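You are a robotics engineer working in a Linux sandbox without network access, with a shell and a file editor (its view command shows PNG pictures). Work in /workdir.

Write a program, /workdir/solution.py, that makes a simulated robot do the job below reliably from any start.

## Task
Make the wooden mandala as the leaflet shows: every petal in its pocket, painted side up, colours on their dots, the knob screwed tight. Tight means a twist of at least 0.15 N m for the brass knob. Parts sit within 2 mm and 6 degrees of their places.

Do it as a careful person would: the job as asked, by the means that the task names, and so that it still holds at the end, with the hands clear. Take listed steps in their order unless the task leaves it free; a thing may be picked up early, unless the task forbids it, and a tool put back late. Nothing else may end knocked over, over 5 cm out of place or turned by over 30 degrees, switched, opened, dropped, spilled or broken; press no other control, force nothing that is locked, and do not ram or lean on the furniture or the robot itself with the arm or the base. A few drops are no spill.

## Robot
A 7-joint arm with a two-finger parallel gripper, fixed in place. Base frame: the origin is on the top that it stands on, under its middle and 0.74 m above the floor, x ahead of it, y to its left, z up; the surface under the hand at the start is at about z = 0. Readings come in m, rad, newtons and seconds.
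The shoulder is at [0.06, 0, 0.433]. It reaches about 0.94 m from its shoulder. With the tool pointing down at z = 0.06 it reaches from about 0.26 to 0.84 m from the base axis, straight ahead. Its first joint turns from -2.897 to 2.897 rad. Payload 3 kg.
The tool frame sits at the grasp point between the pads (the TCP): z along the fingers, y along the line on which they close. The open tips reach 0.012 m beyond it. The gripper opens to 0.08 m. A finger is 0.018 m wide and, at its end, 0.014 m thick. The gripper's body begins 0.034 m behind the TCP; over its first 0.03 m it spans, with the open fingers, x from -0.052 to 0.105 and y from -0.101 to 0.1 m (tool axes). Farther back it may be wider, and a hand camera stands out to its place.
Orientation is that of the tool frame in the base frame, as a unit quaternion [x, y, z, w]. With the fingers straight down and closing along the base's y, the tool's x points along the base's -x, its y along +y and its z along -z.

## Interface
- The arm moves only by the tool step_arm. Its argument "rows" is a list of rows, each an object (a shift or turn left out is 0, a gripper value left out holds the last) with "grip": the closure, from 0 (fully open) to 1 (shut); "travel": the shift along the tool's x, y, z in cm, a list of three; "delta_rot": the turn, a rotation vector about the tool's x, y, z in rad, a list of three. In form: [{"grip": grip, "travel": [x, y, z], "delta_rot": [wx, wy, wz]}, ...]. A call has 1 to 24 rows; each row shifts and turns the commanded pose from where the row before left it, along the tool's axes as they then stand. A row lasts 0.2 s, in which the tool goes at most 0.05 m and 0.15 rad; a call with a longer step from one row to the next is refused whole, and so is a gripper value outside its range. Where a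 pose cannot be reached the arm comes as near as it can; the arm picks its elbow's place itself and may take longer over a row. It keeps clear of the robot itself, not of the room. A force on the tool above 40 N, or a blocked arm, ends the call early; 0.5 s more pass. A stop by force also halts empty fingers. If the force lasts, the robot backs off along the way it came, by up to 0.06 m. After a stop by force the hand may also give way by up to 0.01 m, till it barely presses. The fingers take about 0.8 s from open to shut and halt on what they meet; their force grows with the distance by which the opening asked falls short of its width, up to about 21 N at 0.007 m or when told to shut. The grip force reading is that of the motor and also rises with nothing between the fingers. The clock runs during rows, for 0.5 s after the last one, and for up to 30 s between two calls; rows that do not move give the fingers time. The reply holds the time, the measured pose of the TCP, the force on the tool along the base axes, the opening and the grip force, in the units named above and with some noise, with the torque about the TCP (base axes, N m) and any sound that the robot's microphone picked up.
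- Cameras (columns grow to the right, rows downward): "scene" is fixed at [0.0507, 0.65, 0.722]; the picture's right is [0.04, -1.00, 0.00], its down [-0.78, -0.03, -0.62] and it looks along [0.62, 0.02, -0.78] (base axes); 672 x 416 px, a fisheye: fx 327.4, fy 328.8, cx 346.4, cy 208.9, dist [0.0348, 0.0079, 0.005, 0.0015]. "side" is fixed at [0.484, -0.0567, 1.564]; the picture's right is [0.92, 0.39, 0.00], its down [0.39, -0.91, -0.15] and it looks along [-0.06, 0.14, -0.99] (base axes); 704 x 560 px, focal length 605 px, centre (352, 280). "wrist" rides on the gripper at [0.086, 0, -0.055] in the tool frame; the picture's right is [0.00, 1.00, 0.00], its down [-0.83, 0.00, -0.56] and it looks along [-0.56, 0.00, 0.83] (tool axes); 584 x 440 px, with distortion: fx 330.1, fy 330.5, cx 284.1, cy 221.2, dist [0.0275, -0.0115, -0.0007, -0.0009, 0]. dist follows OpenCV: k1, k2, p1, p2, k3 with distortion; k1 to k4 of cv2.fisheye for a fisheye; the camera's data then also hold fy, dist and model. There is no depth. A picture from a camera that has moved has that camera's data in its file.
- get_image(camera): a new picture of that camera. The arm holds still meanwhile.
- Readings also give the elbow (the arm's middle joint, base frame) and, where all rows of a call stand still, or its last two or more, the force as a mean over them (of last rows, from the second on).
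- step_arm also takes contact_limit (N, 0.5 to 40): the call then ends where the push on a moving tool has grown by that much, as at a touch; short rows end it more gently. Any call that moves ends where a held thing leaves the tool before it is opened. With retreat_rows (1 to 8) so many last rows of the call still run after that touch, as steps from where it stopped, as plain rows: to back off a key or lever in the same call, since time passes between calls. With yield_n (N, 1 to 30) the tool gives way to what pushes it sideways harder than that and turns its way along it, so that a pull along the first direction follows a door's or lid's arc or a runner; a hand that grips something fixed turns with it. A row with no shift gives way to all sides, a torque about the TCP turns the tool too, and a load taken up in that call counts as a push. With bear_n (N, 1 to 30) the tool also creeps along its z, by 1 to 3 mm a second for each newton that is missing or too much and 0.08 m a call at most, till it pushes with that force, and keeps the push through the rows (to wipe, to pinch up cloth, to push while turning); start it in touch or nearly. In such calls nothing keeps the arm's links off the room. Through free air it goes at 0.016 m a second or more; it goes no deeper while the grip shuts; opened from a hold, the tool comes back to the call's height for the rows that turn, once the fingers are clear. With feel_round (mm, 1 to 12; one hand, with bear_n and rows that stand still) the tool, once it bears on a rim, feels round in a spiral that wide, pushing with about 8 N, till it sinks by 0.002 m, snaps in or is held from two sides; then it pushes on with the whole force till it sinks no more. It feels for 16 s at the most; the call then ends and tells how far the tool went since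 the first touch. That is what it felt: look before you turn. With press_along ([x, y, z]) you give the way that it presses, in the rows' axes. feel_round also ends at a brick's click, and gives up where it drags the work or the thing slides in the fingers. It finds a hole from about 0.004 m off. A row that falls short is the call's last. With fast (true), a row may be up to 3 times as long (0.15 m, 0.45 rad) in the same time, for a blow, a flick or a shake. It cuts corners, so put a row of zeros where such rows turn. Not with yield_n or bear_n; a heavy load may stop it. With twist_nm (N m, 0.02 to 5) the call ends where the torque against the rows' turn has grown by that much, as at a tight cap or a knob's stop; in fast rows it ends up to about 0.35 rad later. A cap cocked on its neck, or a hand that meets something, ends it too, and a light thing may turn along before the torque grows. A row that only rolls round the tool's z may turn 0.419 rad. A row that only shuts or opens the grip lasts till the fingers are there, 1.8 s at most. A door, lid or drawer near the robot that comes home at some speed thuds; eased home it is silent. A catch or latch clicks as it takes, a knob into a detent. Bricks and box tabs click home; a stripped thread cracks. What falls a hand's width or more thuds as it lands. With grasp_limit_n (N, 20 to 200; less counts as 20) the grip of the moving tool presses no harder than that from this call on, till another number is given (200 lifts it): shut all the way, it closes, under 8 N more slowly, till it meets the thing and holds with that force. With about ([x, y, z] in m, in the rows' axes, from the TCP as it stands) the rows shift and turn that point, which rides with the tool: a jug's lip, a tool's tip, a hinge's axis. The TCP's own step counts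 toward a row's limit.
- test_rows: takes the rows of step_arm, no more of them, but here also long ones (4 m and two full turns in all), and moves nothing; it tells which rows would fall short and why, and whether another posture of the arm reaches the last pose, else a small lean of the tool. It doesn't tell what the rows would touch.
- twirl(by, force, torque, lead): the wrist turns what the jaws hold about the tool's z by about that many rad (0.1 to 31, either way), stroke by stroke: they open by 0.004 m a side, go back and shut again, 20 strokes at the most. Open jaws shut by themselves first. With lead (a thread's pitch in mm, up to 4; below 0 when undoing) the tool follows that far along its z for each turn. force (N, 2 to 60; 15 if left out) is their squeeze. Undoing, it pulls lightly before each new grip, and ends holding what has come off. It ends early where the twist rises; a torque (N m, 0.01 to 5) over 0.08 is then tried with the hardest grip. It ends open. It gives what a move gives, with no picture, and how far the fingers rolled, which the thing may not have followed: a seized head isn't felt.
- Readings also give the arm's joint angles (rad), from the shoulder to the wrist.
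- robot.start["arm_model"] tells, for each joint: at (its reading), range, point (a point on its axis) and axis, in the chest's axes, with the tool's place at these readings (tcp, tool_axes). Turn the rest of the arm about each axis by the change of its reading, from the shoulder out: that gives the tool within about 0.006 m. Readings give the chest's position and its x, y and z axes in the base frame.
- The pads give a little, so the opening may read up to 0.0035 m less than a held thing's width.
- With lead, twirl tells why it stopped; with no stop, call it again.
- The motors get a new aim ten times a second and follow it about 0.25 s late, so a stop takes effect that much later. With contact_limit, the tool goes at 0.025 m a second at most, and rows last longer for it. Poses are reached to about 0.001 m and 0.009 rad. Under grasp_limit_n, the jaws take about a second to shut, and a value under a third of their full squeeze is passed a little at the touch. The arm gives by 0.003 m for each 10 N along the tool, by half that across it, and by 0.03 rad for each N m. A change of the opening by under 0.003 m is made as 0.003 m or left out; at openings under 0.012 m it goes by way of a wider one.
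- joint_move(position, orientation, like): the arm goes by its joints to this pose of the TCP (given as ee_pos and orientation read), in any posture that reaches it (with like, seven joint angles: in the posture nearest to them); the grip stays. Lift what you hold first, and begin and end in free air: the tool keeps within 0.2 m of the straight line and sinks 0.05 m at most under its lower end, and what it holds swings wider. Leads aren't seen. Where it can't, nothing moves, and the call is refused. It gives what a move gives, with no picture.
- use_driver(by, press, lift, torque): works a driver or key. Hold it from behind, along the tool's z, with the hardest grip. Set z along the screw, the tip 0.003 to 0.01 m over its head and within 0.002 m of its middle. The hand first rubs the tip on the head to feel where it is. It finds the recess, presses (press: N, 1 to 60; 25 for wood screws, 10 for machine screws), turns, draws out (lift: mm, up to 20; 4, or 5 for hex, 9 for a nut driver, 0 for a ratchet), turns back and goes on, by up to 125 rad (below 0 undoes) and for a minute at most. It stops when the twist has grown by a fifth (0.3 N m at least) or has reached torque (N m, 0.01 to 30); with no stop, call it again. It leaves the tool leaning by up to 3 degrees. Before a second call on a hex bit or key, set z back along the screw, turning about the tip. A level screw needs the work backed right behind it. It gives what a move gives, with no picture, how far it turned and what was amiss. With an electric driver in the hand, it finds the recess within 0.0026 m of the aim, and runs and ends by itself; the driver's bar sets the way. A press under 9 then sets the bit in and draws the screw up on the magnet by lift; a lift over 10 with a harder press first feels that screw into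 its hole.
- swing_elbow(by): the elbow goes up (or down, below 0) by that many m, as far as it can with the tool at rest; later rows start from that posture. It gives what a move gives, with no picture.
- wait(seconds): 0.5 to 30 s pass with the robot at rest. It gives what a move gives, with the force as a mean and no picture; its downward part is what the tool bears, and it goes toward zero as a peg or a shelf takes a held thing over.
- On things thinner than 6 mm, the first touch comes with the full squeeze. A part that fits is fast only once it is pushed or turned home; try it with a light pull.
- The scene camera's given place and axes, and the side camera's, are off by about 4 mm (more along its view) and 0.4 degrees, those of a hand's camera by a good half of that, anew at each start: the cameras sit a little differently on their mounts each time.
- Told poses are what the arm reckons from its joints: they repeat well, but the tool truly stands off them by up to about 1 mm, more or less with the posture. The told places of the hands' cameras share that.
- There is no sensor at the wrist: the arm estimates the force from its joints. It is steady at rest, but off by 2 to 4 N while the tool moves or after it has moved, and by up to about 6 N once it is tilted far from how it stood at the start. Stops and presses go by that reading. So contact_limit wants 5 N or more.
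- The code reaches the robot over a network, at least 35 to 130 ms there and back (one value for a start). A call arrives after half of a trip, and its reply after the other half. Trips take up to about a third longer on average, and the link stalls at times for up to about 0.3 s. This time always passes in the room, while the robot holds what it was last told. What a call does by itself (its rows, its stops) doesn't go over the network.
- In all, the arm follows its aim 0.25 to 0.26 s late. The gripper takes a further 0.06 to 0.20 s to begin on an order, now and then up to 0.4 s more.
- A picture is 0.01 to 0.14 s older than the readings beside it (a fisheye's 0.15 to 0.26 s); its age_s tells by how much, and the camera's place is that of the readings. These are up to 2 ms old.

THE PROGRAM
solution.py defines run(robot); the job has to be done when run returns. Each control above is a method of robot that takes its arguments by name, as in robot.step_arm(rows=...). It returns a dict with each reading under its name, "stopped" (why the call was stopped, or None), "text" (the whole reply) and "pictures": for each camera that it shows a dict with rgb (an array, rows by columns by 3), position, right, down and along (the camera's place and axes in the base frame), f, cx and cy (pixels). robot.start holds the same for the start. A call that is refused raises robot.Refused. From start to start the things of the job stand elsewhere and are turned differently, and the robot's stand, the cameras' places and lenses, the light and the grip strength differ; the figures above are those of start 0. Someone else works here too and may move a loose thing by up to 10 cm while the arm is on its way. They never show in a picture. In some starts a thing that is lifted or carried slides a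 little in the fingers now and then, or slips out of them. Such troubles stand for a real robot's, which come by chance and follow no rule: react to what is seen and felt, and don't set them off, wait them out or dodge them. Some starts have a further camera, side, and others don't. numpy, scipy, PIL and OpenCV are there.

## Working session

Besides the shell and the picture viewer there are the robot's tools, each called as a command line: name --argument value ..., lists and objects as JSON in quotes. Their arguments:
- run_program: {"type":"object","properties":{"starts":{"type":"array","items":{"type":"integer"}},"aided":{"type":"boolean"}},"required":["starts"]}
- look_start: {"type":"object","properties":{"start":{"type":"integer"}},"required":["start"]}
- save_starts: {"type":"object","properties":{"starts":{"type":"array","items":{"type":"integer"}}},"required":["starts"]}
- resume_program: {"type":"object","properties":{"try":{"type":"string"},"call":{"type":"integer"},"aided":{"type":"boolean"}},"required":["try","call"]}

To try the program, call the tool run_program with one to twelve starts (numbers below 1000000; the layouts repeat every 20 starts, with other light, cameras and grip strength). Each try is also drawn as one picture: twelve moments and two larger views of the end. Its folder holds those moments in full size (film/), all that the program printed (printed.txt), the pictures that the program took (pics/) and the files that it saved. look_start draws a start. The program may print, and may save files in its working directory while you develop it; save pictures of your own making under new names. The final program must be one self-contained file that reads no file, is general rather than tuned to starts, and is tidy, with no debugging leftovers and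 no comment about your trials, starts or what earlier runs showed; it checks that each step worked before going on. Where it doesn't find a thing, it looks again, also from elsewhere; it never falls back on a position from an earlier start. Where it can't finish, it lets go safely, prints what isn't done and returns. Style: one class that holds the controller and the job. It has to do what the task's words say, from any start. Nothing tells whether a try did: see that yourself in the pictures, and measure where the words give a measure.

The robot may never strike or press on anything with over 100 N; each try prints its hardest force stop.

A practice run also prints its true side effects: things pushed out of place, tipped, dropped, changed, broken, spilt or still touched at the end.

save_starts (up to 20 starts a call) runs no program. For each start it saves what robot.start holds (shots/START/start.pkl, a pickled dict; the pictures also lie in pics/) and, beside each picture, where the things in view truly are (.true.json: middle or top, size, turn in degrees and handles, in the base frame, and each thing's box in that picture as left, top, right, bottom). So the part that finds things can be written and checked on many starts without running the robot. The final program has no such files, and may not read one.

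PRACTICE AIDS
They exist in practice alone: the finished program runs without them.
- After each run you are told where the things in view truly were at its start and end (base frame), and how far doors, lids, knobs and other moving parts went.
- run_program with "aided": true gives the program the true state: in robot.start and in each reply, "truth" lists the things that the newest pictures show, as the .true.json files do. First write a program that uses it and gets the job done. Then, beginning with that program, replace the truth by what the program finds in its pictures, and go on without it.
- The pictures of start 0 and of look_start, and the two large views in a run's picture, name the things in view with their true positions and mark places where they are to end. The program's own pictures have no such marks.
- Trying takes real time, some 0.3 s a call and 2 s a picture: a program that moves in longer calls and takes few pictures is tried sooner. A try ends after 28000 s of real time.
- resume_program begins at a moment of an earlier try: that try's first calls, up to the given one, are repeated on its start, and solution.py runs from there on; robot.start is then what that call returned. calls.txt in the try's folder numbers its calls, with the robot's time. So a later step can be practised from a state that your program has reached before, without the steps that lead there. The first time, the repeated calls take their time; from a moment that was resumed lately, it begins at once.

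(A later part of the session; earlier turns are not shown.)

```bash
cd /workdir; sed -n 1,440p src/e_job.py
```

```text
# ---------------------------------------------------------------- the job

LIFT = 0.052                    # how far above its place the tool waits, and carries a part
KNOB_PITCH = 1.25               # mm a turn
KNOB_TORQUE = 0.17              # N m: what the knob has to bear before it gets its last short stroke
KNOB_CLEAR = 0.04               # the opening at which the fingers pass round the knob
TUMBLED = 0.3                   # a part that leans more than this has to be set right first
TOUCH = 6                       # N: the push that counts as a touch
RESTING = (0.003, 0.003, 0.001, 0.01, 0.01, 0.1)    # how well a part's pose is known where it lies flat
ASKEW = (0.005, 0.005, 0.006, 0.3, 0.3, 0.2)        # and where it may not


def loose_part(name, pose, exact=False):
    """A part that is not in its seat. exact: it was measured, not just spotted; misses: the looks that did not
    make it out; failed: the poses of the tool that did not take it."""
    return SimpleNamespace(name=name, pose=pose, exact=exact, misses=0, failed=[])


class Mandala:
    """Finds the board and the parts, and puts them together in the leaflet's order."""

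    def __init__(self, robot):
        self.robot = robot
        self.reading = robot.start
        self.aim = self.tool
        self.rng = np.random.default_rng(0)
        self.mount = np.zeros(6)    # correction to the told pose of the wrist camera
        self.level = 0.0            # height of the table top
        self.board = None
        self.table = None           # frame on the table, with x from the board toward the leaflet
        self.walls = self.stand = [solid(corners) for corners in STAND + [GUARDED]]
        self.seats = []             # places on the board: name, pose in the board's frame, filled
        self.loose = []             # the parts that lie about
        self.held = None            # the part in the fingers: name, pose in the tool frame, gap
        self.facing = UP            # where the print of the part last laid on the table faced

    # ------------------------------------------------------------ moving

    @property
    def tool(self):
        return pose_of(self.reading['ee_pos'], Rotation.from_quat(self.reading['orientation']).as_matrix())

    @property
    def joints(self):
        return np.array(self.reading['joint angles'])

    @property
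    def gap(self):
        return self.reading['finger_gap']

    def command(self, control, **arguments):
        """Runs a control of the robot. True if it ran to its end."""
        try:
            self.reading = getattr(self.robot, control)(**arguments)
        except self.robot.Refused:
            return False
        if self.reading['stopped']:
            self.aim = self.tool
        return not self.reading['stopped']

    def glide(self, goal, stride=0.02, **options):
        """Moves the tool in a straight line. True if it got there."""
        shift, spin = goal[:3, 3] - self.aim[:3, 3], offset(self.aim, goal)[3:]
        count = int(np.clip(max(np.linalg.norm(shift) / stride, np.linalg.norm(spin) / 0.1) + 1, 1, 24))
        rows = [{'travel': (100 * shift @ nudge(self.aim, np.r_[0, 0, 0, spin * k / count])[:3, :3] / count).tolist(),
                 'delta_rot': (spin / count).tolist()} for k in range(count)]
        if not self.command('step_arm', rows=rows, **options):
            return False
        self.aim = goal
        return np.linalg.norm(self.tool[:3, 3] - goal[:3, 3]) < 0.005

    def feel_to(self, goal, stride=0.004):
        """Moves slowly, and gives up at a touch that comes twice. True if it got there."""
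        for _ in range(2):
            holding = self.still_holds()
            if self.glide(goal, stride, contact_limit=TOUCH):
                return True
            if holding and not self.still_holds():
                break
        return False

    def rise(self, height):
        return self.glide(shifted(self.aim, height * UP))

    def back_out(self, waiting, drop):
        """Returns to the pose from which the tool came in, going straight up by drop first."""
        if apart(self.aim, waiting) > 0.005:
            self.rise(drop)
        return self.glide(waiting)

    def close_in(self, goal):
        """Comes the last millimetres down to a pose, making up on the way for what the joints lag behind."""
        heights = (0.005, 0.002, 0.0008, 0.0004, 0.0)
        if not self.feel_to(shifted(goal, heights[0] * UP)):
            return False
        for here, onward in zip(heights, heights[1:]):
            error = offset(self.tool, shifted(goal, here * UP))
            if here < 0.001 and np.linalg.norm((goal[:3, :3] @ error[:3])[:2]) < 0.00025:
                break
            if not self.glide(shifted(nudge(self.aim, 0.7 * error), (onward - here) * UP)):
                return False
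        return True

    def set_gap(self, gap):
        if abs(gap - self.gap) > 0.002:
            self.command('step_arm', rows=[{'grip': float(np.clip(1 - gap / WIDEST, 0, 1))}])

    def swing_to(self, joints, splits=2):
        """Takes the joints straight to a posture; in shorter moves, and at last in rows, if the robot refuses."""
        pose, before = tool_at(joints), self.reading
        if self.command('joint_move', position=pose[:3, 3].tolist(), like=joints.tolist(),
                        orientation=Rotation.from_matrix(pose[:3, :3]).as_quat().tolist()):
            self.aim = pose
            return True
        if self.reading is not before:
            return False
        if splits:
            return self.swing_to((self.joints + joints) / 2, splits - 1) and self.swing_to(joints, splits - 1)
        return all(self.glide(tool_at(between)) for between in np.linspace(self.joints, joints, 4)[1:])

    def travel(self, goal):
        """Takes the arm to a posture, round everything that is known. True if it got there."""
        shape = np.vstack([HAND, *fingers(self.gap)] + ([carry(self.held.pose, KINDS[self.held.name].body)] if self.held else []))
        for _ in range(3):
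            path = route(self.joints, goal, shape, self.walls + self.clutter(), bool(self.held), self.rng)
            if path is None:
                return False
            for joints in path:
                if not self.swing_to(joints):
                    if self.reading['stopped']:
                        return False
                    self.feel_to(shifted(self.aim, 0.02 * UP))
                    break
                if np.abs(self.joints - joints).max() > 0.25 and joints is not path[-1]:
                    break
            else:
                return True
        return False

    def take_stance(self, stance):
        """Goes to the handiest of the postures that stances() found."""
        cost = stance.cost + 0.15 * np.linalg.norm(stance.joints - self.joints, axis=1)
        return self.travel(stance.joints[cost.argmin()])

    # ------------------------------------------------------------ what stands in the way

    def clutter(self):
        """Solids that enclose all the low things, for ways through the air."""
        if self.table is None:
            return [slab(0.3)]
        hub = 0.075 if any(seat.filled for seat in self.seats if seat.name == 'knob') else 0.06
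        return [slab(self.level + 0.024), solid(carry(self.board, prism(circle(0, 0, 300, 8), -0.1, 0.04))),
                solid(carry(self.board, prism(circle(0, 0, 50, 6), 0, hub)))]

    def on_board(self, but=None):
        """The corners of all that stands up from the board."""
        return [carry(self.board, HUB), carry(self.board, STUD)] + [
            carry(self.board @ seat.pose, KINDS[seat.name].body) for seat in self.seats if seat.filled and seat is not but]

    def things_near(self, pose, but=None):
        """The true shapes of the low things round a pose."""
        bodies = [carry(item.pose, KINDS[item.name].body if item.exact else prism(circle(0, 0, 40, 8), 0, 0.019))
                  for item in self.loose if item is not but and (item.exact or apart(item.pose, self.board) > BOARD_RADIUS)]
        bodies = [body for body in bodies + self.on_board() if np.linalg.norm(body.mean(0) - pose[:3, 3]) < 0.2]
        bodies.append(carry(self.board, prism(circle(0, 0, 280, 24), 0, BOARD_TOP)))
        return [slab(self.level + 0.001)] + [solid(body) for body in bodies]

    def stances(self, pose, grip, part, gap, things, drop):
        """How the tool can come to a part's pose: along rise, and straight down by drop at the last.

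        Gives rise, the postures to start from and their costs; or None."""
        tool = pose @ grip
        back = -tool[:3, 2] * [1, 1, 0]
        height = max(LIFT - drop, 0.012)
        for toll, rise in ((0, height * UP), (0.2, height * (0.8 * UP + 1.2 * back)), (0.4, height * (0.55 * UP + 2 * back))):
            shifts = np.array([0 * UP] + [drop * UP + share * rise for share in (0, 0.25, 0.5, 0.75, 1)])[:, None]
            hand, tips, load = (points + shifts for points in
                                (carry(tool, HAND), carry(tool, finger_points(gap)), carry(pose, part.body)))
            if distance(tips[0], things).min() < 0.0002 or distance(hand[0], self.walls).min() < 0.003:
                return None
            room = min(distance(np.hstack([hand, tips, load]), self.walls).min(), distance(hand, things).min())
            if room > 0.003 and distance(np.hstack([tips, load])[2:], things).min() > 0.0002:
                break
            if np.linalg.norm(back) < 0.1:
                return None
        else:
            return None
        low, high = (joints[link_room(joints, self.walls + self.clutter()) > 0.004] if len(joints) else joints
                     for joints in (postures(tool), postures(shifted(tool, drop * UP + rise))))
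        if not len(low) or not len(high):
            return None
        change = np.linalg.norm(high[:, None] - low, axis=2)
        cost = awkwardness(low)[change.argmin(1)] + awkwardness(high) + change.min(1) + 80 * max(0, 0.015 - room)
        good = change.min(1) < 0.8
        return SimpleNamespace(rise=drop * UP + rise, joints=high[good], cost=toll + cost[good] / 2) if good.any() else None

    def choose_grip(self, item, ways, places, enough=0.0):
        """The best of the ways to take a part and put it down at one of the places, given as (cost, pose, seat); or None."""
        best, part, things = None, KINDS[item.name], self.things_near(item.pose, item)
        there = [self.things_near(pose, item) for _, pose, _ in places]
        for cost, grip, width in sorted(ways, key=lambda way: way[0]):
            if best and cost + min(place[0] for place in places) > best.cost - 0.3 - enough:
                break
            cost += 2 * sum(np.linalg.norm(offset(item.pose @ grip, failed) * [30, 30, 30, 1, 1, 1]) < 0.35
                            for failed in item.failed)
            for opening in (width + 0.013, width + 0.005):
                start = self.stances(item.pose, grip, part, opening, things, 0.003)
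                if start:
                    break
                cost += 0.4
            else:
                continue
            start.cost += 0.05 * np.linalg.norm(start.joints - self.joints, axis=1)
            for (extra, pose, seat), obstacles in zip(places, there):
                if best and cost + extra + start.cost.min() > best.cost:
                    continue
                end = self.stances(pose, grip, part, width + 0.007, obstacles, self.entry(seat) + 0.002)
                if end is None:
                    continue
                total = (cost + extra + start.cost[:, None] + end.cost
                         + 0.15 * np.linalg.norm(start.joints[:, None] - end.joints, axis=2))
                if best is None or total.min() < best.cost:
                    first, last = np.unravel_index(total.argmin(), total.shape)
                    best = SimpleNamespace(cost=total.min(), grip=grip, width=width, opening=opening, pose=pose, seat=seat,
                                           start=start.joints[first], rise=start.rise, end=end.joints[last], fall=end.rise)
        return best

    @staticmethod
    def entry(seat):
        """How far above its seat a part first meets the pocket's rim or the stud."""
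        return 0.0 if seat is None else (STUD_TOP if seat.name in ('disc', 'knob') else BOARD_TOP) - seat.pose[2, 3]

    # ------------------------------------------------------------ looking

    def look(self):
        picture = self.robot.get_image(camera='wrist')['pictures']['wrist']
        return covered(make_view(picture, self.mount), [carry(self.tool, corners) for corners in fingers(self.gap)],
                       4 if self.board is not None else 12)

    def behind_things(self, view):
        """The view without what the stand, the leaflet and a held part hide of the table."""
        bodies = STAND + ([] if self.table is None else [carry(self.table, SHEET)])
        if self.held:
            bodies.append(carry(self.tool @ self.held.pose, KINDS[self.held.name].body))
        return covered(view, bodies)

    def look_at(self, point, reach, slant=0.3, headings=None, vary=0.0):
        """Takes a picture of a point from about reach away, slant off the vertical if it can; or None."""
        solids, options = self.walls + self.clutter(), []
        shape = np.vstack([HAND, *fingers(WIDEST)])
        for heading in np.arange(12) * np.pi / 6 if headings is None else headings:
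            for lean in (-0.3, 0.0, 0.3, 0.6, 0.85):
                axes = pointing_down(heading, CAMERA_TILT - lean)
                eye = point - reach * (turn(2, heading) @ [np.sin(lean), 0, -np.cos(lean)])
                tool = pose_of(eye - axes @ CAMERA_AT, axes)
                sight = np.linspace(eye, point + 0.02 * UP, 20)
                if distance(carry(tool, shape), solids).min() < 0.015:
                    continue
                joints = postures(tool, 80)
                joints = joints[link_room(joints, solids) > 0.015] if len(joints) else joints
                if len(joints):
                    cost = 0.5 * awkwardness(joints) + 0.2 * np.linalg.norm(joints - self.joints, axis=1)
                    blocked = 150 * max(0, 0.025 - distance(sight, self.walls).min())
                    options.append((cost.min() + 1.5 * abs(lean - slant) + blocked + vary * self.rng.uniform(),
                                    joints[cost.argmin()]))
        if not self.still_holds():
            self.set_gap(WIDEST)
        for _, joints in sorted(options, key=lambda option: option[0])[:4]:
            if self.travel(joints):
                return self.look()
        return None

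    def search_board(self, view, near, reach):
        """The board's pose, up to a seventh of a turn, if it shows within reach of the pose near."""
        yaws = (np.arange(12) / 12 - 0.5) * 2 * np.pi / POCKETS
        _, pose = search(view, bluish, BOARD, circle(0, 0, 296, 32), near, reach, 0.003, yaws, 5)
        share, pose = refine(view, bluish(view.rgb), BOARD, pose, (0.01, 0.01, 0.003, 0.003, 0.003, 0.1), (8, 4, 2))
        return pose if share > 0.45 and shown(view, carry(pose, BOARD.points)).sum() > 100 else None

    def track_board(self, view):
        """Measures the board anew, since it may have been pushed. True if the picture shows it."""
        view = covered(self.behind_things(view), self.on_board())
        guess = flat(*self.board[:2, 3], self.level, yaw_of(self.board))
        share, pose = refine(view, bluish(view.rgb), BOARD, guess, (0.005, 0.005, 0.0006, 0.001, 0.001, 0.05), (10, 4, 2))
        if share < 0.7:
            return False
        self.board = pose
        return True

    def pocket_hues(self, view, board):
        """The hues of the dots in the outer pockets, or of the petals on them."""
        patch = at_height(np.vstack([circle(1000 * COLOUR_DOT, 0, size, 8) for size in (4, 9)]), 0.02)
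        return hue_of(np.array([np.median(sample(view.rgb, project(view, carry(board @ flat(0, 0, 0, angle), patch))), axis=0)
                                for angle in (2 * np.arange(POCKETS) + 1) * np.pi / POCKETS]))[0]

    def regain_board(self):
        """Finds the board again after it was moved, and tells by its colours how it is turned."""
        paints = [list(HUES).index(seat.name) for seat in self.seats[:POCKETS]]
        for attempt in range(5):
            view = self.look_at(self.board[:3, 3], 0.3 + 0.04 * attempt, 0.0, vary=attempt)
            pose = None if view is None else self.search_board(self.behind_things(view), self.board, 0.15)
            if pose is not None:
                gaps = hue_gaps(self.pocket_hues(view, pose))
                shift = min(range(POCKETS), key=lambda k: np.minimum(np.roll(gaps, -k, 0)[range(POCKETS), paints], 40).sum())
                self.board = pose @ flat(0, 0, 0, 2 * np.pi * shift / POCKETS)
                if self.track_board(view):
                    return view
        raise RuntimeError('I have lost sight of the board')

    def find_board(self):
        """Looks round for the board, from high up."""
        for heading in (0, -0.7, 0.7, -1.2, 1.2):
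            ahead = turn(2, heading) @ [1, 0, 0]
            tool = pose_of(SHOULDER * [1, 0, 0] + (0.32 if abs(heading) < 1 else 0.22) * ahead + 0.5 * UP, pointing_down(heading, 0.3))
            joints = postures(tool)
            if self.travel(joints[awkwardness(joints).argmin()]):
                view = self.look()
                pose = self.search_board(self.behind_things(view), flat(*(0.4 * ahead[:2]), self.level), 0.45)
                if pose is not None:
                    return view, flat(*pose[:2, 3], self.level, yaw_of(pose))
        raise RuntimeError('I cannot find the board')

    def find_leaflet(self, view):
        """Finds the leaflet's stand, and with it the bounds of the table. Gives the picture that shows it."""
        for attempt in range(6):
            if view is not None:
                view = self.behind_things(view)
                score, pose = search(view, blueness, SHEET_FOOT, SHEET_FOOT_RIM, flat(*self.board[:2, 3], self.level),
                                     0.12, 0.004, np.arange(144) * np.pi / 72, 5)
                ends = carry(pose, np.array([[0.166, -0.225, 0], [0.166, 0.225, 0]]))
                if score > 0.55 and shown(view, ends).sum() >= (2 if attempt < 2 else 1):
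                    self.measure_leaflet(view, pose)
                    return view
            view = self.look_at(self.board[:3, 3], 0.52, 0.0, vary=attempt)
        raise RuntimeError('I cannot find the leaflet')

    def measure_leaflet(self, view, guess):
        """Fits the leaflet's edges to a picture, and fences off the leaflet and the room beyond the table."""
        view.camera = nudge(view.told, self.mount)
        share, pose = refine(view, blueness(view.rgb), SHEET_EDGES, guess, (0.005, 0.005, 1e-5, 1e-5, 1e-5, 0.02), (7, 4, 2))
        self.table = pose if share > 0.4 else guess
        fences = [(self.table[:3, :3] @ way, far) for way, far in
                  (((1, 0, 0), TABLE_BACK), ((0, 1, 0), TABLE_SIDE), ((0, -1, 0), TABLE_SIDE))]
        self.walls = self.stand + [solid(carry(self.table, SHEET))] + [
            np.array([np.r_[-way, way @ self.table[:3, 3] + far]], np.float32) for way, far in fences]

    def calibrate(self):
        """Measures the board and the true seat of the camera together, from pictures all round the board."""
        bearing = np.arctan2(self.board[1, 3], self.board[0, 3] - SHOULDER[0])
        shots = []
        for side, reach, slant in ((0, 0.3, 0.0), (-1.5, 0.24, 0.6), (0, 0.22, 0.85), (1.5, 0.24, 0.6), (3.1, 0.24, 0.3),
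                                   (0.8, 0.3, 0.6), (-0.8, 0.3, 0.3)):
            view = self.look_at(self.board[:3, 3] + 0.02 * UP, reach, slant, bearing + side + np.array([0, -0.35, 0.35]))
            if view is None:
                continue
            clear = covered(self.behind_things(view), self.on_board(), 8)
            pose = self.search_board(clear, self.board, 0.12)
            if pose is not None:
                if apart(pose, self.board) > 0.015:
                    shots = []
                if not shots:
                    self.board = flat(*pose[:2, 3], self.level, yaw_of(pose))
                shots.append((view, find_edges(clear, bluish(view.rgb), BOARD, pose, 2), self.pocket_hues(view, pose)))
            if len(shots) == 5:
                break
        if len(shots) < 3:
            raise RuntimeError('I cannot see the board from enough sides')

        def errors(step):
            return np.concatenate([edge_errors(view, edges, nudge(self.board, step[:6]), step[-1],
                                               nudge(nudge(view.told, step[6:12]), step[12 + 6 * k:18 + 6 * k]))
                                   for k, (view, edges, _) in enumerate(shots)])
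        spread = np.r_[0.02, 0.02, 0.0007, 1e-5, 1e-5, 0.1, [0.004] * 3, [0.006] * 3, ([3e-4] * 3 + [6e-4] * 3) * len(shots), 0.4]
        step = solve(errors, solve(errors, np.zeros(len(spread)), spread, 4), spread, 0.4)
        self.board, self.mount = nudge(self.board, step[:6]), step[6:12]
        self.level = self.board[2, 3]
        _, paints = linear_sum_assignment(np.median([hue_gaps(hues) for _, _, hues in shots], axis=0))
        places = ([(list(HUES)[paint], 2 * k + 1, OUTER_SEAT, POCKET_FLOOR) for k, paint in enumerate(paints)]
                  + [('dotted', 2 * k, INNER_SEAT, POCKET_FLOOR) for k in range(POCKETS)]
                  + [('disc', 0.5, 0, HUB_TOP), ('knob', 0, 0, HUB_TOP + DISC.height)])
        self.seats = [SimpleNamespace(name=name, pose=flat(0, 0, 0, k * np.pi / POCKETS) @ flat(radius, 0, z), filled=False)
                      for name, k, radius, z in places]

    def add_loose(self, name, pose):
        """Notes that a part is to be looked for on the table under a pose."""
        self.loose.append(loose_part(name, flat(*pose[:2, 3], self.level)))
        return self.loose[-1]

    def note_parts(self, view, board_too=False, wanted=None):
        """Brings the list of loose parts up to date with what a picture shows."""
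        view = self.behind_things(view)
        bare = covered(view, self.on_board()[2:] if board_too else [carry(self.board, prism(circle(0, 0, 284, 24), 0, 0.036))])
        dots = [carry(self.board @ seat.pose, np.array([COLOUR_DOT - OUTER_SEAT, 0, 0])) for seat in self.seats
                if seat.name == 'yellow' and not seat.filled]
        spots = [(name, flat(*place[:2], self.level)) for name, place in spot_parts(bare, self.table, wanted)
                 if (name != 'knob' or all(np.linalg.norm(place - dot) > 0.02 for dot in dots))
                 and (name != 'dotted' or distance(place + 0.075 * UP, self.stand[:1]) > 0)]
        seen = []
        for name, pose in spots:
            if any(other.exact and other.name != name and apart(other.pose, pose) < 0.015 for other in seen):
                continue
            item = min((item for item in self.loose if item.name == name and apart(item.pose, pose) < 0.035
                        and not any(item is other for other in seen)), key=lambda item: apart(item.pose, pose), default=None)
            item = item or self.add_loose(name, pose)
            seen.append(item)
            if np.linalg.norm(pose[:3, 3] - view.camera[:3, 3]) < 0.3:
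                exact = self.measure(view, name, pose)
                if exact is not None:
                    item.pose, item.exact = exact, True
                elif not item.exact or apart(item.pose, pose) > 0.015 + 0.015 * (lean_of(item.pose) > TUMBLED):
                    item.pose, item.exact = pose, False
        ring = at_height(circle(0, 0, 50, 8), 0.01)
        self.loose = [item for item in self.loose if any(item is other for other in seen) or not (
            shown(bare, item.pose[:3, 3] + ring).all() and apart(item.pose, view.camera) < 1.2 * view.camera[2, 3])]

    def measure(self, view, name, spot):
        """The pose of a part that shows at a spot of the table, lying flat there, on the board or askew; or None."""
        eye = view.camera[:3, 3]
        raised = [(BOARD_TOP, ASKEW), (0.01, ASKEW), (0.035, ASKEW)] * bool(apart(spot, self.board) < BOARD_RADIUS + 0.04)
        for height, spread in [(0, RESTING)] + raised + [(0.006, ASKEW)]:
            place = eye + (spot[:3, 3] + 0.01 * UP - eye) * (1 - height / (eye[2] - self.level - 0.01))
            pose = measure_part(view, name, flat(*place[:2], self.level + height), 0.02, spread)
            if pose is not None and pose[2, 3] > self.level - 0.003:
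                return self.settled(view, name, pose)
        return None

    def settled(self, view, name, pose):
        """A measured pose, made more exact by knowing that the part lies flat, if it seems to."""
        if lean_of(pose) > 0.04:
            return pose
        height = pose[2, 3] - self.level
        if height > LOWEST_PERCH:
            return flat(*pose[:3, 3], yaw_of(pose))
        ray = pose[:3, 3] + KINDS[name].height * UP - view.camera[:3, 3]
        guess = flat(*(pose[:3, 3] - ray * height / ray[2]), yaw_of(pose))
        return fit_part(view, name, guess, (0.002, 0.002, 1e-4, 1e-5, 1e-5, 0.03), (3, 2))[1]

    def survey(self, wanted=None):
        """Looks over the table: all of it, or more closely till a part of the wanted name shows."""
```

```bash
cd /workdir; sed -n 441,870p src/e_job.py
```

```text
        spots = [(-0.15, 0.3), (0.17, 0.36), (0.17, -0.36), (-0.15, -0.3), (-0.25, 0)]
        if wanted:
            spots = [(0, 0)] + spots + [(x, y) for y in (-0.45, -0.25, 0.25, 0.45) for x in (-0.28, 0, 0.28)]
        for x, y in spots:
            point = carry(self.table, np.array([x, y, 0]))
            if distance(point, [solid(box((-0.2, 0.16), (-0.15, 0.24), (-1, 1)))]) < 0:
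                point[:2] += 0.12 * point[:2] / np.linalg.norm(point[:2])
            view = self.look_at(point, 0.34 if wanted else 0.42, vary=1.0 if wanted else 0.0)
            if view is not None:
                self.note_parts(view, bool(wanted), wanted)
            if any(item.name == wanted and item.misses < 3 for item in self.loose):
                return

    def locate(self, name):
        """A loose part of this name whose pose is known exactly, after as much looking as that takes; or None."""
        surveys = 0
        for _ in range(16):
            items = [item for item in self.loose if item.name == name and item.misses < 3]
            if not items:
                if surveys == 2:
                    return None
                surveys += 1
                self.survey(name)
                continue
            item = min(items, key=lambda item: (item.misses, not item.exact, apart(item.pose, self.tool)))
            if item.exact:
                return item
            view = self.look_at(item.pose[:3, 3] + 0.01 * UP, 0.19 + 0.03 * item.misses, vary=item.misses)
            item.misses += 1
            if view is not None:
                near_board = apart(item.pose, self.board) < BOARD_RADIUS + 0.06
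                if near_board:
                    self.track_board(view)
                self.note_parts(view, near_board, name)
            if not item.exact and any(item is other for other in self.loose):
                self.study(item)
            if item.exact:
                item.misses -= 1
        return None

    def sighting(self, item, view, point):
        """The outline of a part near a point as (view, extents, whole), without parts of like colour; or None."""
        alike = {'yellow', 'knob'} if item.name in ('yellow', 'knob') else {item.name}
        others = ([(seat.name, self.board @ seat.pose) for seat in self.seats if seat.filled]
                  + [(other.name, other.pose) for other in self.loose if other.exact and apart(other.pose, item.pose) > 0.015])
        view = self.behind_things(view)
        patch = patch_extents(covered(view, [carry(pose, KINDS[name].body) for name, pose in others if name in alike]),
                              item.name, point)
        return (view, *patch) if patch and patch[1].sum() >= 8 else None

    def study(self, item):
        """Finds out how a part lies, on whichever side, from its outlines in pictures from several sides."""
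        part, point, sightings = KINDS[item.name], item.pose[:3, 3] + 0.012 * UP, []
        for heading in self.rng.uniform(0, 2 * np.pi) + 2.2 * np.arange(4):
            view = self.look_at(point, 0.2, 0.5, heading + np.array([0, -0.5, 0.5, -1, 1]))
            sighting = view and self.sighting(item, view, point)
            if sighting:
                sightings.append(sighting)
                share, pose = fit_body(part, point, sightings)
                if len(sightings) > 1 and share > 1.3 - 0.22 * len(sightings):
                    break
        else:
            return
        faces = [pose, flipped(part, pose)]
        tops = [(view, face) for view, _, _ in sightings for face in faces if face[:3, 2] @ (view.camera[:3, 3] - face[:3, 3]) > 0.08]
        if part is KNOB:
            pose = max(faces, key=lambda face: sum(1 - 3 * shows_bore(view, top) for view, top in tops if top is face))
        else:
            prints = (measure_part(view, item.name, face, 0.004, ASKEW) for view, face in tops)
            likelier = max(faces, key=lambda face: face[:3, 2] @ (0.5 * self.facing * [1, 1, 0] - UP))
            pose = next((face for face in prints if face is not None), likelier)
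        item.pose, item.exact = at_rest(part, pose, self.level), True

    def confirm(self, item, view):
        """Measures a loose part again. True if it still lies where it was."""
        part, view = KINDS[item.name], self.behind_things(view)
        if lean_of(item.pose) >= TUMBLED:
            sighting = self.sighting(item, view, carry(item.pose, part.centre))
            if sighting and (np.abs(outline_errors(part, item.pose, [sighting])) < 5).mean() > 0.5:
                return True
        else:
            spread = (0.002, 0.002, 0.0003, 1e-3, 1e-3, 1e-3) if part is KNOB else RESTING
            share, pose = fit_part(view, item.name, item.pose, spread, (8, 4, 2))
            step = offset(item.pose, pose)
            fits = share > 0.72 and not shows_bore(view, pose) if part is KNOB else share > 0.6
            if fits and np.linalg.norm(step[:3]) < 0.004 and np.linalg.norm(step[3:]) < 0.1:
                item.pose = self.settled(view, item.name, pose)
                return True
        item.exact = False
        self.note_parts(view, apart(item.pose, self.board) < BOARD_RADIUS + 0.06, item.name)
        return False

    def track_held(self, view):
        """Measures how the held part sits in the fingers. True if the picture shows it."""
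        name, guess = self.held.name, self.tool @ self.held.pose
        spread = (0.002, 0.002, 0.0003, 1e-3, 1e-3, 1e-3) if name == 'knob' else (0.002, 0.002, 0.002, 0.05, 0.05, 0.05)
        share, pose = fit_part(view, name, guess, spread, (8, 4, 2))
        if share < 0.75 and name != 'knob':
            part = KINDS[name]
            found = [fit_part(view, name, search(view, grey, part.art, part.outline, nudge(guess, [0, 0, z, 0, pitch, 0]), 0.02,
                                                 0.001, np.linspace(-0.3, 0.3, 7), 3)[1], ASKEW, (10, 6, 3, 2))
                     for z, pitch in ((0, 0), (-0.006, 0), (0, 0.2), (0, -0.2))]
            share, pose = max(found, key=lambda fit: fit[0])
        if share < (0.35 if name == 'knob' else 0.7):
            return False
        self.held.pose = np.linalg.inv(self.tool) @ pose
        return True

    def sits(self, seat, view):
        """Whether a picture shows a part in its seat, flat and all the way down."""
        home = self.board @ seat.pose
        part = KINDS[seat.name]
        above = [other for other in self.seats if other.filled and other.pose[2, 3] > seat.pose[2, 3]]
        view = covered(self.behind_things(view), [carry(self.board @ other.pose, KINDS[other.name].body) for other in above])
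        spread = (2e-4, 2e-4, 0.003, 1e-3, 1e-3, 1e-3) if part is KNOB else (0.002, 0.002, 0.002, 0.05, 0.05, 0.05)
        share, pose = fit_part(view, seat.name, home, spread, (6, 3, 2))
        step = offset(home, pose)
        return (share > 0.7 and np.linalg.norm(step[:2]) < 0.0018 and abs(step[2]) < 0.0013
                and np.linalg.norm(step[3:5]) < 0.045 and (part.repeats > 1 or abs(step[5]) < 0.07))

    # ------------------------------------------------------------ handling

    def still_holds(self):
        """Whether the part is still between the fingers. If not, it is to be looked for below them."""
        if self.held and self.gap < 0.6 * self.held.gap:
            self.add_loose(self.held.name, self.tool)
            self.held = None
            self.set_gap(min(WIDEST, self.gap + 0.012))
        return self.held is not None

    def pick_up(self, item, plan):
        """Takes a part, if it still lies where it was. True once it hangs in the fingers."""
        self.set_gap(plan.opening)
        tool = item.pose @ plan.grip
        if not self.travel(plan.start) or not self.confirm(item, self.look()):
            item.failed.append(tool)
            return False
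        tool = item.pose @ plan.grip
        waiting = shifted(tool, plan.rise)
        self.glide(waiting)
        if self.feel_to(shifted(tool, 0.003 * UP)) and self.feel_to(tool) or np.linalg.norm(offset(self.tool, tool)[:3]) < 0.002:
            self.command('step_arm', rows=[{'grip': 1.0}])
            if -(0.6 * plan.width if plan.seat is None else 0.005) < self.gap - plan.width < 0.003:
                self.loose = [other for other in self.loose if other is not item]
                self.held = SimpleNamespace(name=item.name, gap=self.gap, pose=np.linalg.inv(self.tool) @ item.pose)
                self.held.pose[1, 3] = np.linalg.inv(plan.grip)[1, 3]
            else:
                self.set_gap(plan.opening)
        if self.held is None:
            item.failed.append(tool)
            item.exact = False
        self.back_out(waiting, 0.003)
        return self.still_holds()

    def let_go(self):
        """Opens the fingers just enough to free the part."""
        self.held = None
        self.set_gap(self.gap + 0.005 + 0.035 * self.gap)

    def free_places(self, near, room=0.085):
        """Poses on bare table where a part is easy to take, the nearest to a pose first."""
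        places = [carry(self.table, np.array([x, y, 0])) for x in np.arange(-0.3, 0.1, 0.04) for y in np.arange(-0.44, 0.45, 0.04)]
        places = [flat(*place[:2], self.level) for place in places
                  if 0.3 < np.linalg.norm((place - SHOULDER)[:2]) < 0.68 and distance(place + 0.08 * UP, self.walls) > 0.1]
        return sorted((place for place in places if apart(place, self.board) > BOARD_RADIUS + room - 0.015
                       and all(apart(place, item.pose) > room for item in self.loose)), key=lambda place: apart(place, near))

    def lower(self, pose):
        """Lowers the held part by feel onto the table, to a pose below the tool, and leaves it there."""
        waiting, tool = self.aim, pose @ np.linalg.inv(self.held.pose)
        self.feel_to(shifted(tool, 0.004 * UP))
        self.glide(shifted(tool, -0.001 * UP), 0.001, contact_limit=TOUCH)
        if self.still_holds():
            self.add_loose(self.held.name, self.tool @ self.held.pose)
            self.facing = pose[:3, 2]
            self.rise(0.0005)
            self.let_go()
        self.back_out(waiting, 0.005)

    def put_down(self, pose):
        """Carries the held part to a pose on the table and lays it there. True once the hand is empty."""
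        part, grip = KINDS[self.held.name], np.linalg.inv(self.held.pose)
        pose = grounded(part, pose, grip, self.level)
        end = self.stances(shifted(pose, 0.004 * UP), grip, part, self.gap + 0.007, self.things_near(pose), 0.002)
        if end is not None and self.take_stance(end) and self.still_holds():
            self.lower(pose)
        return not self.still_holds()

    def moved_to(self, part, pose, place, spin):
        """A part's pose on the table at a place: turned by spin, and levelled unless it has tumbled."""
        if lean_of(pose) < TUMBLED:
            return place @ flat(0, 0, 0, yaw_of(pose) + spin)
        turned = pose_of(place[:3, 3], turn(2, spin) @ pose[:3, :3])
        return shifted(turned, (self.level - carry(turned, part.body)[:, 2].min()) * UP)

    def lay_aside(self):
        """Frees the hand of what it holds, onto the nearest bare piece of table."""
        for place in self.free_places(self.tool)[:12]:
            for spin in (0, 1, -1):
                if not self.still_holds() or self.put_down(
                        self.moved_to(KINDS[self.held.name], self.tool @ self.held.pose, place, spin)):
                    return

    def seats_for(self, name):
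        """The empty seats of a part as (cost, pose, seat); those that are hard to reach are to be filled first."""
        return [(4 * np.linalg.norm((self.board @ seat.pose)[:2, 3] - SHOULDER[:2]) * (name == 'dotted'),
                 self.board @ seat.pose @ flat(0, 0, 0, 2 * np.pi * k / KINDS[name].repeats), seat)
                for seat in self.seats if seat.name == name and not seat.filled for k in range(KINDS[name].repeats)]

    def plan_roll(self, item):
        """A way to roll a tumbled part over where it lies; or None."""
        part, best = KINDS[item.name], None
        for cost, grip, width, after in rolls(part, item.pose, self.level):
            if best and cost > best.cost - 1.5:
                break
            plan = self.choose_grip(item, [(cost, grip, width)], [(0, after, None)])
            if (plan and (best is None or plan.cost < best.cost)
                    and can_follow(plan.start, tool_at(plan.end), self.walls + self.clutter())):
                best = plan
        return best

    def next_step(self, item, enough=0.0):
        """A way to take a part to its seat or, if it has tumbled, to roll it over; or None."""
        if lean_of(item.pose) < TUMBLED:
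            return self.choose_grip(item, grips(KINDS[item.name]), self.seats_for(item.name), enough)
        return self.plan_roll(item)

    def relay(self, item):
        """Moves a part from where its next step cannot be taken to a place where it can."""
        part, tumbled = KINDS[item.name], lean_of(item.pose) >= TUMBLED
        things = self.things_near(item.pose, item)
        ways = [(cost, grip, width) for cost, grip, width in rough_grips(part, item.pose)
                if self.stances(item.pose, grip, part, width + 0.005, things, 0.003)]
        spots = self.free_places(item.pose, 0.13 if tumbled else 0.085)[:24:3] + self.free_places(item.pose)[1::4]
        for place in spots if ways else []:
            poses = [self.moved_to(part, item.pose, place, k * np.pi / 4) for k in range(8 if tumbled or part.repeats == 1 else 1)]
            others, self.loose = self.loose, [other for other in self.loose if other is not item]
            onward = [(self.next_step(loose_part(item.name, pose), 2.5), pose) for pose in poses]
            self.loose = others
            places = [(0.5 * plan.cost, shifted(pose, 0.002 * UP), None) for plan, pose in onward if plan]
            plan = places and self.choose_grip(item, ways, places)
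            if plan:
                if self.pick_up(item, plan):
                    self.put_down(plan.pose)
                return
        item.misses += 1
        item.exact = False
        self.loose = [other for other in self.loose if other.exact or other is item or apart(other.pose, item.pose) > 0.08]

    def turn_over(self, item):
        """Rolls a tumbled part a quarter turn toward lying face up, or brings it to where that can be done."""
        lean, low = lean_of(item.pose), carry(item.pose, KINDS[item.name].body)[:, 2].min()
        rests = low < self.level + 0.004 and (abs(lean - np.pi / 2) < 0.25 or lean > (2.3 if item.name == 'knob' else 3.0))
        plan = rests and self.plan_roll(item)
        if not plan:
            self.relay(item)
        elif self.pick_up(item, plan) and self.glide(shifted(plan.pose @ plan.grip, plan.fall)) and self.still_holds():
            self.put_down(plan.pose)

    def insert(self, plan):
        """Lowers the held part into its seat. True if it is in; the knob then stands on its stud, still held."""
        seat, home, entry = plan.seat, np.linalg.inv(self.board) @ plan.pose, self.entry(plan.seat)
        if not self.travel(plan.end):
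            return False
        for x, y in ((0, 0), (0, 0), (0.6, 0), (-0.6, 0), (0, 0.6), (0, -0.6), (1.1, 0), (-1.1, 0)):
            if not self.still_holds():
                return False
            view = self.look()
            if not self.track_held(view):
                return False
            if not self.track_board(view):
                self.regain_board()
            if not self.still_holds():
                return False
            pose, grip = self.board @ home @ flat(x / 1000, y / 1000, 0), np.linalg.inv(self.held.pose)
            end = self.stances(shifted(pose, 0.001 * UP), grip, KINDS[seat.name], self.gap + 0.007, self.things_near(pose),
                               entry + 0.001)
            if end is None:
                return False
            goal = pose @ grip
            waiting = shifted(goal, end.rise)
            if np.linalg.norm(offset(self.tool, waiting) * [10, 10, 10, 1, 1, 1]) > 0.15:
                if not self.take_stance(end):
                    return False
                continue
            if self.glide(waiting) and self.close_in(shifted(goal, (entry + 0.0015) * UP)):
                self.feel_to(shifted(self.aim, (goal[2, 3] + 0.0007 - self.tool[2, 3]) * UP), 0.001)
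                short = self.tool[2, 3] - goal[2, 3]
                if self.still_holds() and short < entry + (0.002 if seat.name == 'knob' else -0.0025):
                    if seat.name != 'knob':
                        self.let_go()
                        self.back_out(waiting, entry)
                    return True
            self.back_out(waiting, 0.003)
        return False

    def over_stud(self, height, spin=0.0):
        """The tool's pose upright over the stud, at its present heading but for a turn by spin."""
        return pose_of(self.board[:3, 3] + height * UP, pointing_down(yaw_of(self.aim) + np.pi - spin))

    def stroke(self, height, angle, squeeze):
        """Turns the knob by an angle with a squeeze so light that the fingers slip where it is tight."""
        self.command('step_arm', rows=[{'grip': 1.0}], grasp_limit_n=squeeze)
        self.glide(self.over_stud(height, angle))
        self.command('step_arm', rows=[{'grip': 1 - KNOB_CLEAR / WIDEST}], grasp_limit_n=200)

    def regrip(self, height):
        """Brings the open fingers round the knob, wherever it has drawn the board, with room to turn on."""
        self.track_board(self.look())
        self.glide(self.over_stud(height, np.clip(-1.2 - self.joints[6], -2.4, 2.4)))

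    def twirl(self, by, torque):
        """Turns the knob by feel, and ends with open fingers. Tells whether it is 'firm', 'free' or 'gone'."""
        self.command('twirl', by=by, force=20, torque=torque, lead=np.sign(by) * KNOB_PITCH)
        self.aim, text = self.tool, self.reading['text']
        self.set_gap(max(self.gap, KNOB_CLEAR))
        return 'firm' if 'rose to the torque' in text else 'gone' if 'shut on nothing' in text else 'free'

    def screw_down(self, seat):
        """Turns the knob, which stands on the stud, till it is down and tight. False if it has left the stud."""
        low, height = seat.pose[2, 3] + tip_depth(0) + 0.004, self.tool[2, 3] - self.level
        self.held = None
        for angle in [np.clip(1.0 - self.joints[6], 0.5, 2.4)] + [2.4] * 14:
            height = max(low, height - angle * KNOB_PITCH / 2000 / np.pi)
            self.stroke(height, angle, 20)
            self.glide(self.over_stud(height, -2.4))
        for attempt in range(3):
            for _ in range(10):
                self.regrip(low)
                state = self.twirl(1.8, KNOB_TORQUE)
                if state != 'free':
                    break
            if state == 'firm':
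                self.regrip(low)
                self.stroke(low, 0.45, 25)
            self.rise(LIFT)
            above = self.joints
            if state == 'gone':
                return False
            if self.verify(seat) and state == 'firm':
                return True
            if attempt == 2 or not self.travel(above):
                break
            self.set_gap(KNOB_CLEAR + 0.01)
            self.glide(self.over_stud(low + 0.03))
            self.feel_to(self.over_stud(low))
            self.twirl(-3.0, 0.4)
        seat.filled = False
        raise RuntimeError('I cannot get the knob down and tight')

    def verify(self, seat):
        """Whether a part is seen to sit in its seat, from where the hand is or else from two other sides."""
        seat.filled = True
        for attempt in range(3):
            view = self.look_at((self.board @ seat.pose)[:3, 3], 0.2, 0.6, vary=2 * attempt) if attempt else self.look()
            if view is not None and not self.track_board(view):
                view = self.regain_board()
            if view is not None and self.sits(seat, view):
                return True
        seat.filled = False
        return False

    def fit(self, name):
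        """Brings one part of this name into its seat. True once it is seen to sit there."""
        for item in self.loose:
            item.misses = min(item.misses, 1)
        for _ in range(14):
            item = self.locate(name)
            if item is None:
                return False
            if lean_of(item.pose) >= TUMBLED:
                self.turn_over(item)
            elif (plan := self.next_step(item)) is None:
                self.relay(item)
            elif self.pick_up(item, plan) and self.insert(plan):
                if self.screw_down(plan.seat) if name == 'knob' else self.verify(plan.seat):
                    return True
                self.add_loose(name, plan.pose)
            if self.still_holds():
                self.lay_aside()
        return False

    def review(self):
        """Looks over all that is seated, and takes what has left its seat for loose again."""
        view = self.look_at(self.board[:3, 3], 0.27, 0.0)
        if view is None or not self.track_board(view):
            view = self.regain_board()
        for seat in [seat for seat in self.seats if seat.filled and not self.sits(seat, view)]:
            if not self.verify(seat):
                self.add_loose(seat.name, self.board @ seat.pose)

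    def missing(self, step):
        """The names of the empty seats that belong to a step of the leaflet."""
        return [name for name in step for seat in self.seats if seat.name == name and not seat.filled]

    def build(self):
        """Gets to know the table, then goes through the leaflet; no step is begun before those ahead of it are done."""
        self.rise(max(0.0, 0.42 - self.tool[2, 3]))
        view, self.board = self.find_board()
        view = self.find_leaflet(view)
        self.calibrate()
        self.measure_leaflet(view, self.table)
        self.survey()
        for _ in range(len(LEAFLET_STEPS) + 3):
            names = next((names for names in map(self.missing, LEAFLET_STEPS) if names), None)
            if names is None:
                return
            for name in names:
                self.fit(name)
            if names[0] not in ('disc', 'knob'):
                self.review()

    def run(self):
        try:
            self.build()
        except RuntimeError as trouble:
            print(f'{trouble}.')
        if self.still_holds():
            self.lay_aside()
        self.rise(0.05)
        missing = self.missing(KINDS) if self.seats else list(KINDS)
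        print('Not done; still to be fitted: ' + ', '.join(missing) if missing else 'The mandala is done.')


def run(robot):
    Mandala(robot).run()
```

```bash
cd /workdir; cat dev/h1.py dev/rj.py dev/EXP_drops.py dev/ev.sh dev/tr.sh dev/lib.py dev/show.py
```

```text
from rj import *
def hunt(view, masked, name, near, reach):
    part = KINDS[name]
    yaws = np.arange(0, 2 * np.pi / part.repeats, 2 * np.pi / 42)
    sc, pose = max((search(masked, grey, part.art, part.outline, shifted(near, h * UP), reach, 0.0015, yaws, 2.5) for h in (0.01, 0.022, 0.034, 0.046)), key=lambda m:m[0])
    tilts = [pose]+[nudge(pose, np.r_[0,0,0, 0.45 * turn(2, k*np.pi/3)[:,0]]) for k in range(6)]
    fits = [fit_part(view, name, search(view, grey, part.art, part.outline, tilted, 0.012, 0.001, (-0.12,0,0.12), 3)[1], (.005,.005,.012,.3,.3,.2), (8,4,2)) for tilted in tilts]
    return sc,max(fits, key=lambda m:m[0]),[round(f[0],2) for f in fits]
if __name__=='__main__':
  for run,name,pics in (('036_start201','disc',range(79,88)),('036_start203','disc',(72,73,74,77,150,200,300)),('036_start209','dotted',(61,101,102,103,104,105))):
    L=logof(run)
    for p in pics:
        if p>=len(L): continue
        j,v,t=rebuild((run,L),p); t0=time.time()
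        m=covered(v,[carry(j.board@s.pose,KINDS[name].body) for s in j.seats if s.filled and s.name==name],1)
        sc,(sh,pose),al=hunt(v,m,name,j.board,.15)
        print(run,p,f'{sc:.2f} {sh:.2f}',al,np.round(carry(pose,np.array([0,0,KINDS[name].height/2]))*1e3),round(np.degrees(lean_of(pose))),stray(j,t,name),f'{time.time()-t0:.1f}s')
from lib import *
import re
from p1 import Fake
def rebuild(run,pic):
    """job state at a picture, from the trace"""
    L=logof(run) if not isinstance(run,tuple) else run[1]; run=run[0] if isinstance(run,tuple) else run
    T=open(f'/workdir/runs/{run}/trace.txt').read().split('\n'); j=Mandala(Fake())
    P=lambda m:flat(float(m[0])/1e3,float(m[1])/1e3,float(m[2])/1e3,np.radians(float(m[3])))
    pat=r'<(\S+) (\S+) (\S+) y(\S+) l\S+>'
    for l in T:
        if l.strip().startswith(f'pic {pic} call'): break
        if '< calibrate' in l:
            j.mount=np.array(re.search(r'None \[(.*?)\]',l).group(1).split(),float)/1e3; j.board=P(re.search(pat,l).groups()); j.level=j.board[2,3]
            names=re.findall(r"'(\w+)'",l)
            places=[(c,2*k+1,OUTER_SEAT,POCKET_FLOOR) for k,c in enumerate(names)]+[('dotted',2*k,INNER_SEAT,POCKET_FLOOR) for k in range(7)]+[('disc',.5,0,HUB_TOP),('knob',0,0,.048)]
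            j.seats=[SimpleNamespace(name=name, pose=flat(0, 0, 0, k * np.pi / POCKETS) @ flat(radius, 0, z), filled=False) for name,k,radius,z in places]
        if '- track_board view = True' in l: j.board=P(re.search(pat,l).groups())
        if '> verify' in l:
            p=P(re.search(pat,l).groups()); seat=min(j.seats,key=lambda s:np.linalg.norm(s.pose[:3,3]-p[:3,3]))
        if '< verify' in l: seat.filled='True' in l
        if l.startswith('UNSEAT'):
            p=P(re.search(pat,l).groups()); min(j.seats,key=lambda s:np.linalg.norm(s.pose[:3,3]-p[:3,3])).filled=False
    lay=pickle.load(open('layouts.pkl','rb'))[int(run.split('start')[1])%20][1]; j.table=flat(*j.board[:2,3],j.level,yaw_of(lay))
    j.walls=j.stand+[solid(carry(j.table,SHEET))]
    j.reading=L[pic][1]
    view=covered(make_view(L[pic][2],j.mount),[carry(j.tool,c) for c in fingers(j.gap)],4)
    t=L[pic][3] or []; t=t['things'] if isinstance(t,dict) else t
    return j,view,t
def stray(j,t,name):
    S=[(j.board@s.pose)[:3,3]+KINDS[s.name].height/2*UP for s in j.seats if s.filled]
    return [(x['centre'],x['yaw'],x['tilt']) for x in t if name in x['name'] and np.linalg.norm(np.array(x['centre'][:2])-j.board[:2,3])<.19 and all(np.linalg.norm(x['centre']-s)>.003 for s in S)]
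def experiment(job, r):
    rng = np.random.default_rng(int(abs(r.start['pictures']['wrist']['rgb'].astype(float).sum())) % 100000)
    real = job.command
    state = SimpleNamespace(held=None, at=None, count=0, drops=0)
    def command(control, **k):
        held = job.held
        if held is not state.held:
            state.held, state.count = held, 0
            p = 0 if held is None else {'disc': .6, 'knob': .6}.get(held.name, .22)
            state.at = rng.integers(1, 6) if rng.uniform() < p and state.drops < 7 else None
        moving = control == 'joint_move' or (control == 'step_arm' and 'travel' in k['rows'][0])
        if held is not None and moving:
            state.count += 1
            if state.count == state.at:
                if control == 'joint_move':
                    q = job.joints + rng.uniform(.2, 1) * (np.array(k['like']) - job.joints); T = tool_at(q)
                    if not real(control, position=T[:3, 3].tolist(), like=q.tolist(), orientation=Rotation.from_matrix(T[:3, :3]).as_quat().tolist()): return False
                else:
                    k = dict(k, rows=k['rows'][:rng.integers(1, len(k['rows']) + 1)])
                    if not real(control, **k): return False
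                state.drops += 1
                _say('DROP', held.name, _fmt(job.tool), 'from board', np.round(apart(job.tool, job.board), 3))
                jerk = rng.uniform(-1, 1, 2) * 1.5 if job.tool[2, 3] > .062 else np.zeros(2)
                real('step_arm', rows=[{'grip': float(max(0, 1 - (job.gap + .012) / .08)), 'travel': [jerk[0], jerk[1], 0]}] + [{'travel': [0, 0, 0]}] * 3)
                real('step_arm', rows=[{'grip': 1.0}])
                job.reading = dict(job.reading, stopped='the held thing left the tool'); job.aim = job.tool
                return False
        return real(control, **k)
    job.command = command
    job.run()
#!/bin/bash
# events of runs
for d in "$@"; do d=$(basename $d); echo "== $d: $(cat /workdir/runs/$d/printed.txt | tail -2 | tr '\n' ' ')"; grep -n "call [0-9]* [a-z_]* \[\|= False\|= None  cpu.*locate\|> relay\|> lay_aside\|> regain\|> survey \w\|Error\|> turn_over\|DROP\|CAP" /workdir/runs/$d/trace.txt | grep -v "feel_to.*= False\|note_parts\|twirl.* None \[" | sed 's/  */ /g; s/stopped in row/row/; s/the force on the tool changed by as much as was aske.*/TOUCH/; s/{name=\([a-z]*\)[^}]*}/\1/g; s/{[^}]*}//g; s/ F \[.*\] gap/ gap/; s/cpu.*//; s/ \[.mean force.*rolled/ rolled/; s/step_arm //; s/, .stopped.*//' | cut -c1-${W:-130} | head -${N:-40}; done
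#!/bin/bash
# tr.sh run from to : condensed trace
sed -n "$2,$3p" /workdir/runs/$1/trace.txt | grep -v "travel.*= True\|track_board view = True\|^ *fit \|look_at.*= view" | sed 's/cpu.*//; s/ exact=True/*/; s/ exact=False//; s/{name=//; s/pose=//; s/ misses=/ m/; s/ F \[.*\] gap/ gap/; s/the force on the tool changed by as much.*/TOUCH/; s/ rise=.*//; s/^ *//' | tr '\n' ';' | sed 's/pic \([0-9]*\) call [0-9]*;/p\1 /g' | tr ';' '\n' | cut -c1-${W:-170}
import sys,glob,pickle,time,json
for f in sorted(glob.glob('/workdir/src/[a-y]_*.py')): exec(compile(open(f).read(),f,'exec'))
np.set_printoptions(suppress=True,linewidth=200,precision=4)
def save(path,rgb): cv2.imwrite(path,np.ascontiguousarray(np.clip(rgb,0,255).astype(np.uint8)[...,::-1]))
def logof(run): return pickle.load(open(f'/workdir/runs/{run}/log.pkl','rb'))
def toolpose(r): return pose_of(r['ee_pos'],Rotation.from_quat(r['orientation']).as_matrix())
def overlay(view,items,scale=2):
    im=cv2.resize(np.clip(view.rgb*(1-0.3*view.hidden[...,None]),0,255).astype(np.uint8),None,fx=scale,fy=scale,interpolation=cv2.INTER_CUBIC)
    for pts in items:
        for u in project(view,pts): cv2.circle(im,tuple(np.clip(np.round(((u+.5)*scale-.5)*16),-1e6,1e6).astype(int).tolist()),12,(0,255,255),-1,cv2.LINE_AA,4)
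    return im
def sheet(ims,n,path='/workdir/v/a.png'):
    ims=list(ims)
    while len(ims)%n: ims.append(ims[0]*0)
    save(path,np.vstack([np.hstack(ims[k:k+n]) for k in range(0,len(ims),n)]))
def truth(n): return json.load(open(f'/workdir/shots/{n%20}/pics/000_side.true.json'))['things']
def fingers0(tool,gap):
    out=[]
    for s in (1,-1):
        out.append(carry(tool,np.array([(x,s*(gap/2+y),z) for x in(-.009,.009) for y,z in((0,.012),(.014,.012),(0,-.008),(.016,-.008))])))
        out.append(carry(tool,np.array([(x,s*(gap/2+y),z) for x in(-.011,.011) for y,z in((0,-.006),(.016,-.006),(0.01,-.045),(.032,-.045))])))
    return out
def calib(views,board,mount=np.zeros(6),reaches=(6,3,2)):
    step=np.r_[np.zeros(6),mount]
    for reach in reaches:
        pose=nudge(board,step[:6])
        for v in views: v.camera=nudge(v.told,step[6:])
        E=[find_edges(v,bluish(v.rgb),BOARD,refine(v,bluish(v.rgb),BOARD,pose,[.01,.01,.005,.005,.005,.05],(reach,3))[1],2) for v in views]
        f=lambda s: np.concatenate([edge_errors(v,e,nudge(board,s[:6]),nudge(v.told,s[6:])) for v,e in zip(views,E)])
        step=solve(f,step,np.array([.02,.02,.005,1e-5,1e-5,.1,.005,.005,.005,.01,.01,.01]),reach/2)
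    for v in views: v.camera=nudge(v.told,step[6:])
    return nudge(board,step[:6]),step[6:],f(step).std()
def calib(views,board,mount=np.zeros(6)):
    E=[]
    for v in views:
        im=bluish(v.rgb); q,p=refine(v,im,BOARD,board,[.01,.01,.005,.01,.01,.05],(12,5,2)); E.append(find_edges(v,im,BOARD,p,2))
    f=lambda s: np.concatenate([edge_errors(v,e,nudge(board,s[:6]),nudge(nudge(v.told,s[6:12]),s[12+6*i:18+6*i])) for i,(v,e) in enumerate(zip(views,E))])
    sp=np.r_[[.02,.02,.002,1e-5,1e-5,.1,.004,.004,.004,.006,.006,.006],[3e-4,3e-4,3e-4,6e-4,6e-4,6e-4]*len(views)]
    step=np.zeros(len(sp))
    for tol in (3,0.4): step=solve(f,step,sp,tol)
    for v in views: v.camera=nudge(v.told,step[6:12])
    return nudge(board,step[:6]),step[6:12],f(step).std()
def backproject(v,pose,z,uv):
    K=np.array([[v.focal[0],0,v.centre[0]],[0,v.focal[1],v.centre[1]],[0,0,1]])
    n=cv2.undistortPoints(uv.reshape(-1,1,2).astype(float),K,v.dist).reshape(-1,2); c=np.linalg.inv(pose)@v.camera
    r=np.c_[n,np.ones(len(n))]@c[:3,:3].T; return (c[:3,3]+r*((z-c[2,3])/r[:,2])[:,None])[:,:2]
def segdist(P,path):
    a,b=path[:-1],path[1:]; d=b-a; t=np.clip(((P[:,None]-a)*d).sum(2)/(d*d).sum(1),0,1); w=P[:,None]-a-t[...,None]*d
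    D=np.linalg.norm(w,axis=2); j=D.argmin(1); i=np.arange(len(P)); return D[i,j]*np.sign(w[i,j,0]*d[j,1]-w[i,j,1]*d[j,0])
exec(open('/workdir/dev/lib.py').read())
ims=[]; L=None; cur=None
for a in sys.argv[1:]:
    if '_' in a: L=logof(a)
    else: ims.append(np.asarray(L[int(a)][2]['rgb']))
sheet(ims,min(3,len(ims)))
```

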